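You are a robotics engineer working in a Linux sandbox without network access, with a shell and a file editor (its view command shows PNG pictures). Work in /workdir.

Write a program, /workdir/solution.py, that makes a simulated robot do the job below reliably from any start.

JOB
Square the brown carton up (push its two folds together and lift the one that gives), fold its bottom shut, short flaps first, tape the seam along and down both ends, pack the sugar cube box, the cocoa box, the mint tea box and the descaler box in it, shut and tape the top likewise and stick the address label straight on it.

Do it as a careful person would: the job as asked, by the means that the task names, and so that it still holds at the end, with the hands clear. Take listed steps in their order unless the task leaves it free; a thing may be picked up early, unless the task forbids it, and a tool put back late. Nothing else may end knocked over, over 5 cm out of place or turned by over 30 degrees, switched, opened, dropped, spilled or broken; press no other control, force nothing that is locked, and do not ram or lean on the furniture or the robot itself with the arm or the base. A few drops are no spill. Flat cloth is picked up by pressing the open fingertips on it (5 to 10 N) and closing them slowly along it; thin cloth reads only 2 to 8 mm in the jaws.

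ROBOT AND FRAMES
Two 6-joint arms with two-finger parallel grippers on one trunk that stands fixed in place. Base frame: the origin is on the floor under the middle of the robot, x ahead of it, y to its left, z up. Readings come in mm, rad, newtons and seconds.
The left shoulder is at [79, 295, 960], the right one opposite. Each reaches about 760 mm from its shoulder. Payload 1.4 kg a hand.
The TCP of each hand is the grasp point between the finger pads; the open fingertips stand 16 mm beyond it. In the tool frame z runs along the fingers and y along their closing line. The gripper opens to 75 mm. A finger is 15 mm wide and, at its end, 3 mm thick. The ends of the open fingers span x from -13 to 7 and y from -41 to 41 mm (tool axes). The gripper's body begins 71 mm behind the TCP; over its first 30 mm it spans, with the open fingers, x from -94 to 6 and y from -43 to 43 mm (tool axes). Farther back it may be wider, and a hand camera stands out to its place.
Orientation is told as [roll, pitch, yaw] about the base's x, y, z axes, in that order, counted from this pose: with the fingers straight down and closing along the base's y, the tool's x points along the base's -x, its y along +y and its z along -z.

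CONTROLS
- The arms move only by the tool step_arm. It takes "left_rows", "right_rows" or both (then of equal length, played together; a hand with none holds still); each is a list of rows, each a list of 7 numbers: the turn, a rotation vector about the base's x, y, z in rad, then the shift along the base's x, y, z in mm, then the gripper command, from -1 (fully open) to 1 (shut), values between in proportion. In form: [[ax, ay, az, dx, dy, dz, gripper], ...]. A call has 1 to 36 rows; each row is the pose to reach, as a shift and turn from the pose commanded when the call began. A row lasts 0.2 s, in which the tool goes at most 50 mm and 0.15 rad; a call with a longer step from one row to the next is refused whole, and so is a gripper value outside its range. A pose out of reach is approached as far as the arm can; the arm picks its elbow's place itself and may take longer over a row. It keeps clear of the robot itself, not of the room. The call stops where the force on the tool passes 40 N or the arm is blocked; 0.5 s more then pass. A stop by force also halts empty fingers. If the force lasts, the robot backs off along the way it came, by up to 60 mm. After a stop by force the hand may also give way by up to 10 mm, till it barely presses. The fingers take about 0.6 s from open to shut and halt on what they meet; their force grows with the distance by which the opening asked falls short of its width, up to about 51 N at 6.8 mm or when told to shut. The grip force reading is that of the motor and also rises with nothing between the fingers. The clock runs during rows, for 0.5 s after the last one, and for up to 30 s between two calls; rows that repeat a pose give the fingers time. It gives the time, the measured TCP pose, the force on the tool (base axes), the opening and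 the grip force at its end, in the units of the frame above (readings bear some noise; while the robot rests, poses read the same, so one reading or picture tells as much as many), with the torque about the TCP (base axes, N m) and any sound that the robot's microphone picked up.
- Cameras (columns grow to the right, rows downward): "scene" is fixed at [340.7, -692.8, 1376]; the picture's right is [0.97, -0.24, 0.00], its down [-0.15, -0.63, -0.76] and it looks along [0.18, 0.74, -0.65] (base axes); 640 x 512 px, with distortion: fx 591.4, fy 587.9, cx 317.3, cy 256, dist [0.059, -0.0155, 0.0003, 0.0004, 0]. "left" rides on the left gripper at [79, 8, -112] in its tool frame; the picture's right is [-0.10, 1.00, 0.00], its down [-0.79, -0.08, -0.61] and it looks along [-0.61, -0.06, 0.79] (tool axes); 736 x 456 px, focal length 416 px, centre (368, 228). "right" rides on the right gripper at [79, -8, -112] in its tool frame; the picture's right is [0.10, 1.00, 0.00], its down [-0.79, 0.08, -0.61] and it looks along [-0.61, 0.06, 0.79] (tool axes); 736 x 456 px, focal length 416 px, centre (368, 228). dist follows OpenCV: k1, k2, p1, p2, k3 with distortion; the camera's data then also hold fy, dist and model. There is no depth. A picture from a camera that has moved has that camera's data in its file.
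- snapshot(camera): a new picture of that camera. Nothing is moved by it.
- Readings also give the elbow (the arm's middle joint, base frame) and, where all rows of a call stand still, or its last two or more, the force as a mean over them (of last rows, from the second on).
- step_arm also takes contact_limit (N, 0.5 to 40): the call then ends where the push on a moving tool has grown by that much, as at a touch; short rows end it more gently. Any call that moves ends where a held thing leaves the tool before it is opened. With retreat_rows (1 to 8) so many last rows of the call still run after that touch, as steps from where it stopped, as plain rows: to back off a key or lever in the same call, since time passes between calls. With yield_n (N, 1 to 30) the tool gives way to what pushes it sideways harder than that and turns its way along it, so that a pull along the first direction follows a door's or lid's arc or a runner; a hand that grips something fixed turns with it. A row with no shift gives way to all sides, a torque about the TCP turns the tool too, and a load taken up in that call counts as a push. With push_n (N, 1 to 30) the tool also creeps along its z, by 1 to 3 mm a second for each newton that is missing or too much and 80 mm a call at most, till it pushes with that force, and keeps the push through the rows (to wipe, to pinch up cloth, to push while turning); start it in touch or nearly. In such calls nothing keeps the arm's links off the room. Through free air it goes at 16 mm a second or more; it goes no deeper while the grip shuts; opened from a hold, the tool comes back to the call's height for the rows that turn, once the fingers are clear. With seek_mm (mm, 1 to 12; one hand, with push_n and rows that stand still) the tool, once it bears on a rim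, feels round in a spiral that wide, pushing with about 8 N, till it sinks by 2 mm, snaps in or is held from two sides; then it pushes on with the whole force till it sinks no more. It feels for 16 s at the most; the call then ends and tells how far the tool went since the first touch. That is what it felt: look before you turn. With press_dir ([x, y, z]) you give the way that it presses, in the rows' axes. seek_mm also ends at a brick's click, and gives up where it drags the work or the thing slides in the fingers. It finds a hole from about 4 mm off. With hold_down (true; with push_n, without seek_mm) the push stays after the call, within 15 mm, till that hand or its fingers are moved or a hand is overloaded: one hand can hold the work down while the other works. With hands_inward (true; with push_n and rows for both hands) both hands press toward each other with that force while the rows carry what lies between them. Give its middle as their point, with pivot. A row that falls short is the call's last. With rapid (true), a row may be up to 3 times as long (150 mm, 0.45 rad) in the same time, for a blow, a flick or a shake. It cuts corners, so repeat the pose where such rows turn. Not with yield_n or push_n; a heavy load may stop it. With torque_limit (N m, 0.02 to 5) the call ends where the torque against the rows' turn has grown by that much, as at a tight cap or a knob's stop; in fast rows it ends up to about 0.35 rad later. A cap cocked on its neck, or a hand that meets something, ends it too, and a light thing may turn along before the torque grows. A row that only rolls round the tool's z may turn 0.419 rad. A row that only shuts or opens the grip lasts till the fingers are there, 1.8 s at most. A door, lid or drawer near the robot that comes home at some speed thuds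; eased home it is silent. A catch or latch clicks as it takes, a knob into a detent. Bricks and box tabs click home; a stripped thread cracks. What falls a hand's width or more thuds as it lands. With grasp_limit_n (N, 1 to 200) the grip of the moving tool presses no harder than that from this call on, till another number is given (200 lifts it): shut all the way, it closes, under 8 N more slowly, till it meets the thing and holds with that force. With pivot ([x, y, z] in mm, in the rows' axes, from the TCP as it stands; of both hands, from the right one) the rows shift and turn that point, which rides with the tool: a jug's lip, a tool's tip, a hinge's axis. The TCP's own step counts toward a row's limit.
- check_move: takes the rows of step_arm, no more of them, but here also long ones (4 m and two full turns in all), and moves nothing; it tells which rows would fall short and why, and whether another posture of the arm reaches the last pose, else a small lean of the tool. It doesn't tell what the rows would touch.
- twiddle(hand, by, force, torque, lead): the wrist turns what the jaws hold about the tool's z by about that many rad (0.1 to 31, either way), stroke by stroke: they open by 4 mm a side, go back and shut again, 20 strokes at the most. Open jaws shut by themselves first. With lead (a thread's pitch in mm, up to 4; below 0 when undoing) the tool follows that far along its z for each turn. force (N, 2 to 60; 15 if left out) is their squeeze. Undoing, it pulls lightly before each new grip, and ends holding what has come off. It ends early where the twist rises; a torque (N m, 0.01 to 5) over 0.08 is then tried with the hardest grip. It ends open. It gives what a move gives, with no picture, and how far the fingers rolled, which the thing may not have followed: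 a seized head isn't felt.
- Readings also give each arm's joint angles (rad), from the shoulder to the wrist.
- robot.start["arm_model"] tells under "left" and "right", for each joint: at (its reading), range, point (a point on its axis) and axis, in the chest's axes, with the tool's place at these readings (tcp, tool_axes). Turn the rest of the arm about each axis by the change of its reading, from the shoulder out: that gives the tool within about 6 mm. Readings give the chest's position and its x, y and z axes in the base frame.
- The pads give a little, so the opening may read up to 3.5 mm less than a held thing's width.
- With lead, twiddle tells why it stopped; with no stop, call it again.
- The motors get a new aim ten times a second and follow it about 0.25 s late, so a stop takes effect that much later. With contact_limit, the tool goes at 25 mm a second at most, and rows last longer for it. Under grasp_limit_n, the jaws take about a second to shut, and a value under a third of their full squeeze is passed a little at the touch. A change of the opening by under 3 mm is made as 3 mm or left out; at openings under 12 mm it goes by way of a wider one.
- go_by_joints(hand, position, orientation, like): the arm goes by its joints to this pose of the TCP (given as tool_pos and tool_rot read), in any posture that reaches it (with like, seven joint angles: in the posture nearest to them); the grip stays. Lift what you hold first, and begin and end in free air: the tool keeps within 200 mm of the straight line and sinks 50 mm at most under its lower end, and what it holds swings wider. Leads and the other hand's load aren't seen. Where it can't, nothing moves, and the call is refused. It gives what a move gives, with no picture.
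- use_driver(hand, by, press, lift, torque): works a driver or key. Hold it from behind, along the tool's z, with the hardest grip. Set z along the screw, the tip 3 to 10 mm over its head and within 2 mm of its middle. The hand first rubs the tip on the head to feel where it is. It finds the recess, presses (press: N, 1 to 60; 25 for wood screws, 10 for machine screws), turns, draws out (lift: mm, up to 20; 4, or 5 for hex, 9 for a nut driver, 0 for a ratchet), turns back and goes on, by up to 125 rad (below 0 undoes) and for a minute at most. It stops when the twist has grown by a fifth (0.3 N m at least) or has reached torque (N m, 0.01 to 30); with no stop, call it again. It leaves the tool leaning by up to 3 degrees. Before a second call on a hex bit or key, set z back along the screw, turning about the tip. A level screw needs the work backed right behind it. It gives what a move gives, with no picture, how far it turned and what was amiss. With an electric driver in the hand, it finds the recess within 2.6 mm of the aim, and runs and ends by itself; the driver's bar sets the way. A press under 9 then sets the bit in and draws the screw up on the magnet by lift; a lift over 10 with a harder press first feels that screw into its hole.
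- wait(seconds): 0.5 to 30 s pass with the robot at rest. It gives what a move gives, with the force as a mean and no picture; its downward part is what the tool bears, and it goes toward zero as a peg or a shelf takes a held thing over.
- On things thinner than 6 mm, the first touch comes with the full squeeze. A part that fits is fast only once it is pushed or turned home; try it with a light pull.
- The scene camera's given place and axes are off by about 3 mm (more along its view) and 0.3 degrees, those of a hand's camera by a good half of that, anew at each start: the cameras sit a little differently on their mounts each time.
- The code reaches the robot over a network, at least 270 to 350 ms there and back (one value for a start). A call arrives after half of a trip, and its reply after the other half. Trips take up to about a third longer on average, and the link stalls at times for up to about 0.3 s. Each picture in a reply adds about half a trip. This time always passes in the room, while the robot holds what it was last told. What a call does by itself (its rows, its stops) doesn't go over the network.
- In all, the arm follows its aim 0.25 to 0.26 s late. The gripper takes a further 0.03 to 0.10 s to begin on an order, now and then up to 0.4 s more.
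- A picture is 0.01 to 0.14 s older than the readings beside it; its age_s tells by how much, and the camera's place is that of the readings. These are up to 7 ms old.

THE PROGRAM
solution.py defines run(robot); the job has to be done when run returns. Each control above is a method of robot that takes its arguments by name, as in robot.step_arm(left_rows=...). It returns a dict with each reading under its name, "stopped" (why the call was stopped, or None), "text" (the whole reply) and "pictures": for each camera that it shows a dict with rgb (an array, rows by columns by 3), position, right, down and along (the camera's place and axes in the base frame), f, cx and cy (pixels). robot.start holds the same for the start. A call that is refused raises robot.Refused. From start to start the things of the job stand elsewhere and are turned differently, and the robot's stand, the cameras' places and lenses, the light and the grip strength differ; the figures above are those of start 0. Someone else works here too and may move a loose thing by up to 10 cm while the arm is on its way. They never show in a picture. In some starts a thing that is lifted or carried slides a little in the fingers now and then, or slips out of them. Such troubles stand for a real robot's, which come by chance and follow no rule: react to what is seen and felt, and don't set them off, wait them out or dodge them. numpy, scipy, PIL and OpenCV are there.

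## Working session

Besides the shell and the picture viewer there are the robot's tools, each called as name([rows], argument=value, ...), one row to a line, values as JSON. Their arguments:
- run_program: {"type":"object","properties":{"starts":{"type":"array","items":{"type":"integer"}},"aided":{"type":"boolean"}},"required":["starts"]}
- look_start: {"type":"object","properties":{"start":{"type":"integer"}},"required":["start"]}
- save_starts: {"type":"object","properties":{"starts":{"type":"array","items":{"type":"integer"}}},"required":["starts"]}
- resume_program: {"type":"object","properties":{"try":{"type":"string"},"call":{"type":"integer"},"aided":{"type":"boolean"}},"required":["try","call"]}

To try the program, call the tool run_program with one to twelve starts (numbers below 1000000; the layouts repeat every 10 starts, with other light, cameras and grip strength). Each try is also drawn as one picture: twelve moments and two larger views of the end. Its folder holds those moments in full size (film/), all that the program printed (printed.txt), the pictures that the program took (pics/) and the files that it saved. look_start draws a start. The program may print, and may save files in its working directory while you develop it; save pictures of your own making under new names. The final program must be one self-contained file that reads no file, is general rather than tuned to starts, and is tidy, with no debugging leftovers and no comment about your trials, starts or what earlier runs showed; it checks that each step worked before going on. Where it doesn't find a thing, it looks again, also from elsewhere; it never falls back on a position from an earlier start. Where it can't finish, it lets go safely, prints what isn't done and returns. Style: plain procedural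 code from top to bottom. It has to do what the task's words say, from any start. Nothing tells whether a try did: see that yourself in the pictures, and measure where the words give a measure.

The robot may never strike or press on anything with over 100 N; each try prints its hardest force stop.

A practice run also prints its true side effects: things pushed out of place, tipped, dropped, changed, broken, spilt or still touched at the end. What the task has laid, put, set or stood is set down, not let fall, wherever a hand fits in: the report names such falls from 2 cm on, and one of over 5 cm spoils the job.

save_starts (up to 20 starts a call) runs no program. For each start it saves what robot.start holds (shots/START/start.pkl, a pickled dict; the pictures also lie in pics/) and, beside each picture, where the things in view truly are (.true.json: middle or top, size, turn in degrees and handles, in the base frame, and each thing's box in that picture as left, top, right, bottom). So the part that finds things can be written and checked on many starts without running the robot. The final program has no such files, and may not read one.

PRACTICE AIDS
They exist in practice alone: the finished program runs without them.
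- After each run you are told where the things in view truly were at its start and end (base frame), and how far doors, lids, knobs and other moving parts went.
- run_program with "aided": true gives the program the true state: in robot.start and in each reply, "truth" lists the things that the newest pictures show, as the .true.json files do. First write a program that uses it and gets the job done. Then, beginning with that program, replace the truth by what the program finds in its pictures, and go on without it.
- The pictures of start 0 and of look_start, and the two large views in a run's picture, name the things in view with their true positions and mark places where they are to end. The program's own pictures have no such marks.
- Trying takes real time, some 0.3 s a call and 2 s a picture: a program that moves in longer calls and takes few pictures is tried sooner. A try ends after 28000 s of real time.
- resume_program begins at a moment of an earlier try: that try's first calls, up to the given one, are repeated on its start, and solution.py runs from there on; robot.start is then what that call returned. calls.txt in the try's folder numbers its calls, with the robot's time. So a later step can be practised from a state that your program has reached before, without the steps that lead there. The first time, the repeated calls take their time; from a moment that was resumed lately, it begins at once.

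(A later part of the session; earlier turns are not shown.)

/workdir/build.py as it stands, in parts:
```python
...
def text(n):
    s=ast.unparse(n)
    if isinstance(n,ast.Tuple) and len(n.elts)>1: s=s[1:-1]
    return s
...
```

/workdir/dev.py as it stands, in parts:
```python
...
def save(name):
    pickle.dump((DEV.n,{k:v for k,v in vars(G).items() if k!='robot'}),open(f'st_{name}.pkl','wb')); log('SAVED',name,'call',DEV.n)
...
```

View /tmp/ends201.png

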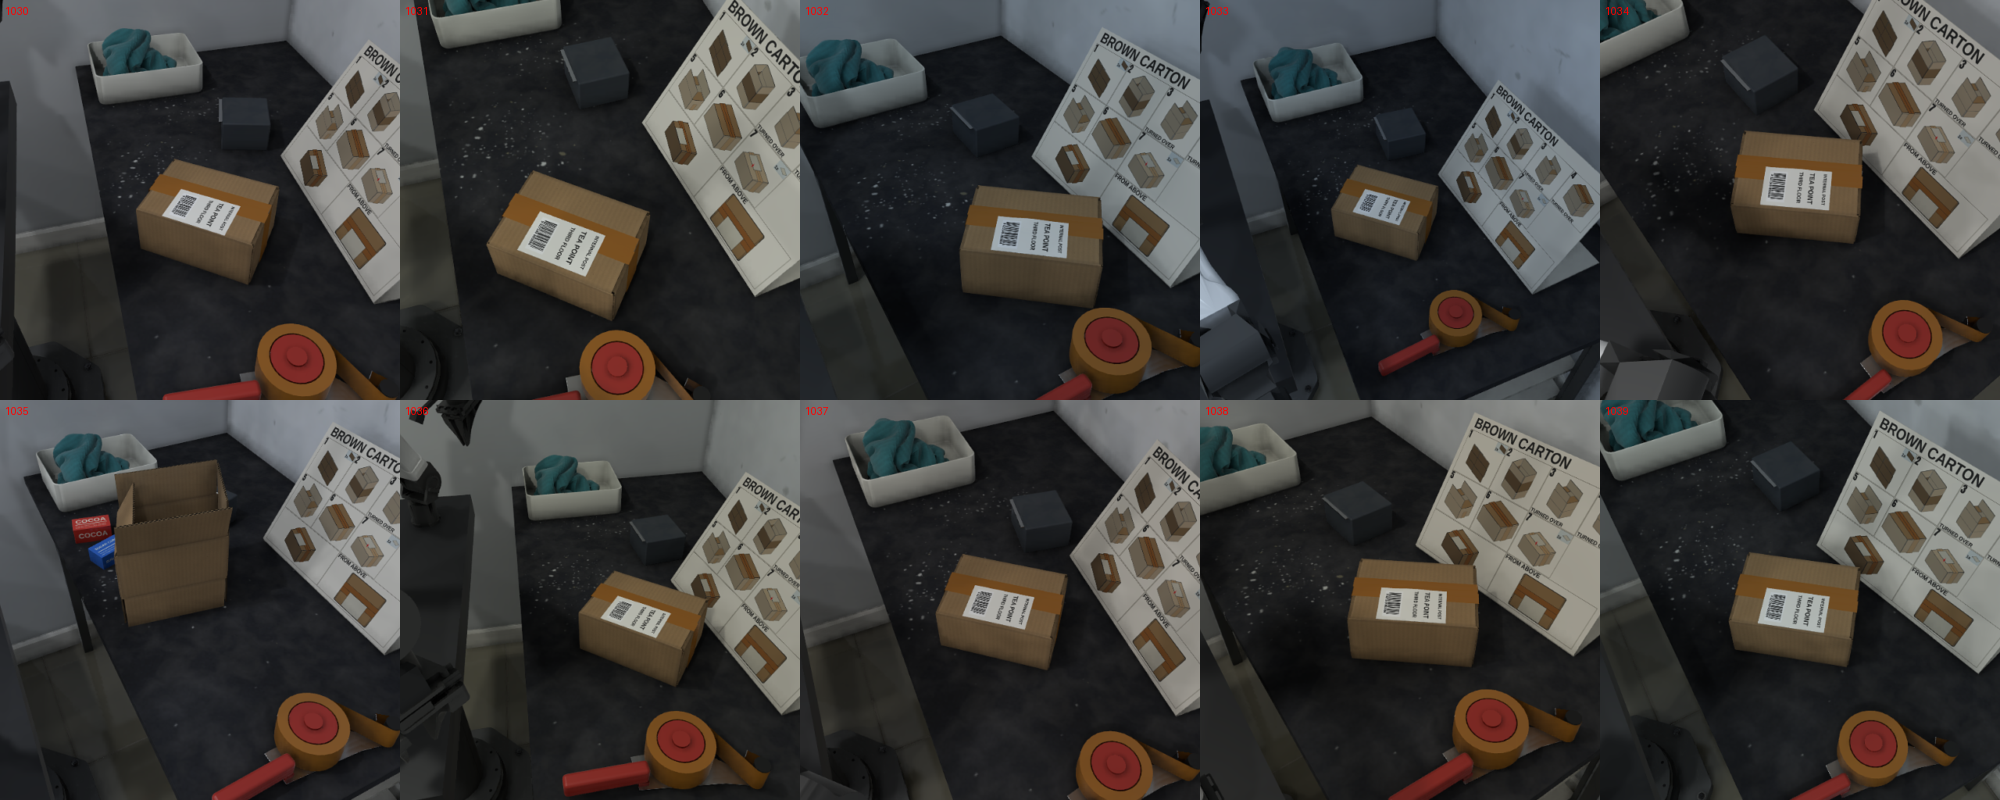

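View /workdir/runs/201_start1035/film.png

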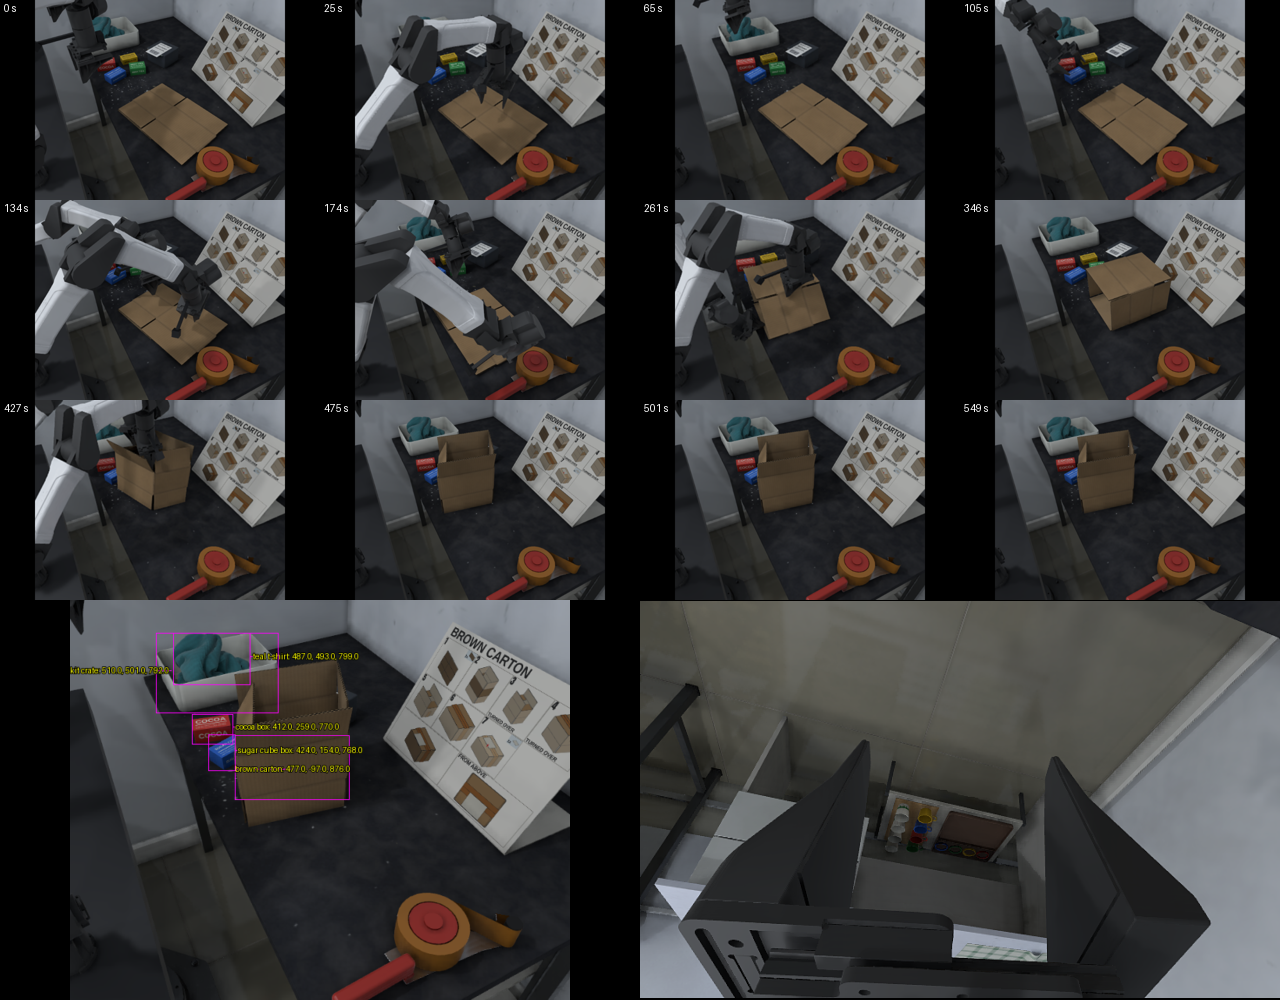

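```bash
cd /workdir && python3 - <<'EOF'
from PIL import Image,ImageDraw
import glob
fs=[f'runs/201_start1035/pics/{n}_scene.png' for n in('146','149','160','163','176','179','198')]+sorted(glob.glob('runs/201_start1035/film/*'))[8:9]
W=Image.new('RGB',(2048,820))
for i,f in enumerate(fs):
    im=Image.open(f).convert('RGB').resize((512,410)); ImageDraw.Draw(im).text((5,5),f.split('/')[-1],fill='red'); W.paste(im,(i%4*512,i//4*410))
W.save('/tmp/m1035.png')
EOF
grep -n "def fold_short" -B32 -A40 steps.py | cut -c1-260
```

```text
326-        arms=[angles(h,splay_pose(h,M,options[k],0,0,16,100)) for h,k in zip(SIDE,pair)]
327-        if all(q is not None for q in arms): yield (balls_gap(*map(links,SIDE,arms))-14-6*G.tries)/14
328-    pair=best(sorted(product(range(len(options)),repeat=2),key=sum),ratings)
329-    return dict(zip(SIDE,options[list(pair)])),min(ratings(pair))
330-def splay():
331-    """Bend the short top flaps outward, out of the way of the hand that packs."""
332-    flaps=upper_flaps(G.carton)[2:]; rest=-0.6*np.array(list(SPLAY.values()))
333-    if all(G.carton.flaps[flaps]<rest+0.3): return
334-    station(*pack_places(G.carton)); M=middle(); lean,_=splay_leans(M,surroundings())
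335-    start=dict(zip(SIDE,np.clip(-G.carton.flaps[flaps],0,1))); expect(folded(flaps,rest))
336-    def both(*stages): return {h:[splay_pose(h,M,lean[h],max(start[h],part*SPLAY[h]),*how) for part,*how in stages] for h in SIDE}
337-    travel({'left':0,'right':0},**{h:way[0] for h,way in both((0,0,16,100)).items()}); confirm_carton(); settle('left','right')
338-    move(10,**both((0,0,14),(0,0,4))); outs={h:np.clip(rad(range(0,121,10)),start[h],SPLAY[h]) for h in SIDE}
339-    move(10,hold=1,**{h:[splay_pose(h,M,lean[h],out,np.interp(out,[0,0.5,2.1],[0,3.2,4.8])) for out in outs[h]] for h in SIDE}); wait(5)
340-    move(10,**both((0.83,2.8),(0.71,1.2),(0.58,),(0.5,0,25))); move(15,**{h:toward(h,G.aim[h],EZ*50) for h in SIDE})
341-    review(*G.outcomes); require(all(G.carton.flaps[flaps]<rest+0.35),'a short flap still stands up')
342-def fold_postures(h,M,keys):
343-    """Heading and tilt of a hand at each of these angles of its short flap, clear of the long flaps."""
344-    points=surroundings(); long=cloud(panels(G.carton)[4+upper_flaps(G.carton)[:2]],8); chosen=[]
345-    options=[np.array(posture) for posture in product(np.arange(0,2.35,0.1),np.arange(0.15,1.1,0.1))]
346-    # An upright finger meets the flap's edge with its slanted side, and so presses the empty carton onto the table.
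347-    first=[0.15,0.15,0.25,0.7] if on_flaps() else [0.9,1.05,1,0.9]
348-    for angle in keys[::-1]:
349-        usual=[1.3,np.interp(angle,[-1.5,0,0.3,0.7,1.2,2.3,2.65],first+[0.8,0.75,0.3])]; later=chosen[0] if chosen else(angle,np.array(usual))
350-        def ratings(posture):
351-            for t in(0,0.5):
352-                between=posture*(1-t)+later[1]*t if chosen else posture; a=angle*(1-t)+later[0]*t; R=facing(-SIDE[h]*between[0],between[1])
353-                P=short_flap_pose(h,M,R,a,0,0,102 if a==keys[0] else 60); yield from fitness(h,0,[P],points)
354-                yield reachable(h,short_flap_pose(h,M,R,a,(max(4.5,2*a+0.3)-keys[0])*(a>=0))); yield hand_gaps(P,0,long).min()/9
355-        chosen.insert(0,(angle,best(sorted(options,key=lambda posture: norm(posture-usual)+norm(posture-later[1])/2),ratings)))
356-    log('  postures',h,[p for _,p in chosen])
357-    return np.array([posture for _,posture in chosen]).T
358:def fold_short(farthest):
359-    """Press both short flaps in past level and hold them there, so that they stay down."""
360-    M=middle(); flaps=upper_flaps(G.carton)[2:]; splayed=dict(zip(SIDE,np.maximum(-G.carton.flaps[flaps],0))); rest=farthest*0.62
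361-    keys={h:[-splayed[h]-0.33,0,0.3,0.7,1.4,farthest] for h in SIDE}; postures={h:fold_postures(h,M,keys[h]) for h in SIDE}; expect(folded(flaps,rest))
362-    def at(h,angle,*how):
363-        heading,tilt=(np.interp(angle,keys[h],values) for values in postures[h])
364-        return short_flap_pose(h,M,facing(-SIDE[h]*heading,tilt),angle,*how)
365-    above={h:at(h,keys[h][0],0,0,102) for h in SIDE}; travel({'left':0,'right':0},**above); confirm_carton(); settle('left','right')
366-    move(10,**{h:[at(h,keys[h][0]*(1-t),2*t*splayed[h],0,max(80-66*t,58-3*G.tries)) for t in np.linspace(0,1,7)] for h in SIDE})
367-    # A bottom flap that lags behind lets the finger slide toward its fold, where it has no lever; so there the fingers lead.
368-    lead,most,gain,radius=(6,6.5,1/3,61) if on_flaps() else (0,4,1/10,59)
369-    move(7,**{h:[at(h,rad(a),min(most,a*gain+3*splayed[h]),-min(lead,a/5),radius) for a in range(0,61,10)] for h in SIDE})
370-    def pressing(h,a): return at(h,a,max(most-1,0.5+a*2+splayed[h]),np.interp(a,[1,1.7],[-lead,0]),np.interp(a,[1.2,2,2.3,2.6],[60,55,55,60]))
371-    move(7,hold=2,**{h:[pressing(h,a) for a in np.linspace(rad(70),farthest,9)] for h in SIDE})
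372-    log('  short',[ap(inv(M)@here(h),TIP) for h in SIDE])
373-    require(all(ap(inv(M)@here(h),TIP)[2]<75+60*np.cos(farthest) for h in SIDE),'a short flap has not gone down'); wait(30)
374-    move(10,**{h:[at(h,*stage) for stage in((farthest-0.26,3.5,0,55),(farthest-0.52,2,0,55),(rest,0,0,55),(rest,0,15,50))] for h in SIDE})
375-    move(12,**{h:toward(h,G.aim[h],EZ*70+M[:3,1]*SIDE[h]*20) for h in SIDE})
376-    review(*G.outcomes); require(G.carton.flaps[flaps].min()>rad(55),'a short flap has not stayed down')
377-def roll_pose(M,side,angle,back=0.,force=0.):
378-    """The left hand on the end of the far (side 1) or near (-1) long flap."""
379-    P=M@pose([side*(76.6-52*np.sin(angle)),94,50.5+52*np.cos(angle)],Ry(-side*angle)@facing(-PI/2,rad(72)))
380-    return press('left',P@pose([0,0,-back]),-EZ*force)
381-def keep_pose(M,z,force=0.): return press('right',tip(ap(M,[-24,0,z]),M[:3,:3]@facing(0,0.4),NAIL),-EZ*force)
382-def fold_long(side):
383-    """Roll a long flap down over the short ones; it springs back to about halfway."""
384-    flaps=upper_flaps(G.carton); flap=flaps[(side+1)//2]
385-    if G.carton.flaps[flap]>rad(30): return
386-    place_for_taping(); M=middle(); start=G.carton.flaps[flap]
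387-    expect(folded(flap,rad(43))); springy=side>0 and G.carton.flaps[flaps[2:]].min()<rad(88)
388-    travel({'left':40},left=roll_pose(M,side,start,50))
389-    if springy: travel({'right':75},right=keep_pose(M,90))
390-    confirm_carton()
391-    if springy: move(10,right=keep_pose(M,70)); settle('right'); move(6,hold=1,right=[keep_pose(M,48),keep_pose(M,36,2)])
392-    move(12,left=roll_pose(M,side,start,36)); settle('left'); move(10,left=roll_pose(M,side,start)); settle('left'); pinch_card('left')
393-    move(8,0.07,2,left=[roll_pose(M,side,a,0,3) for a in np.linspace(start+0.05,rad(78),9)]); wait(3)
394-    move(8,0.06,1,left=[roll_pose(M,side,rad(a),0,force) for a,force in((66,1.5),(56,0.7),(47,0))])
395-    grip('left',16); move(10,left=[roll_pose(M,side,rad(47),42),shift(roll_pose(M,side,rad(47),60),EZ*15)])
396-    if springy: move(12,right=[keep_pose(M,55),shift(keep_pose(M,140),-M[:3,0]*25)])
397-    review(*G.outcomes); require(G.carton.flaps[flap]>rad(25),'a long flap has not stayed down')
398-
```

View /tmp/m1035.png

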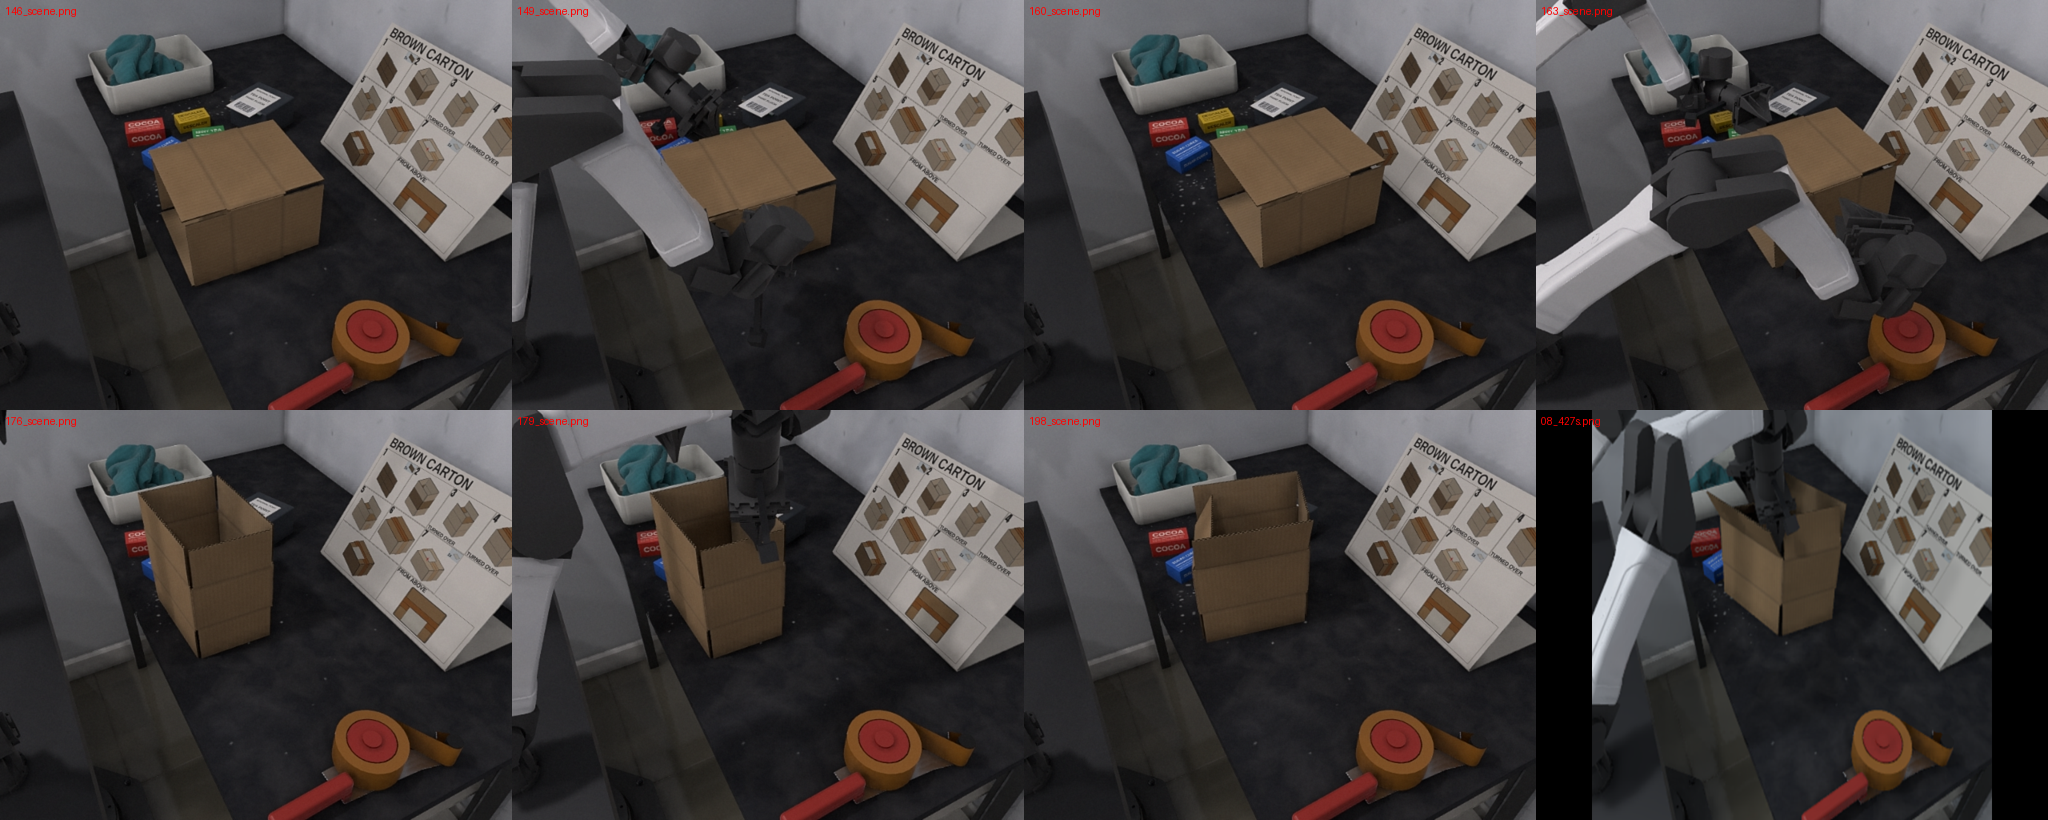

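```bash
cd /workdir && cmp solution.py runs/201_start1039/solution.py && echo identical; grep -n "open(\|pickle\|imread\|truth" solution.py | head
```

```text
identical
```

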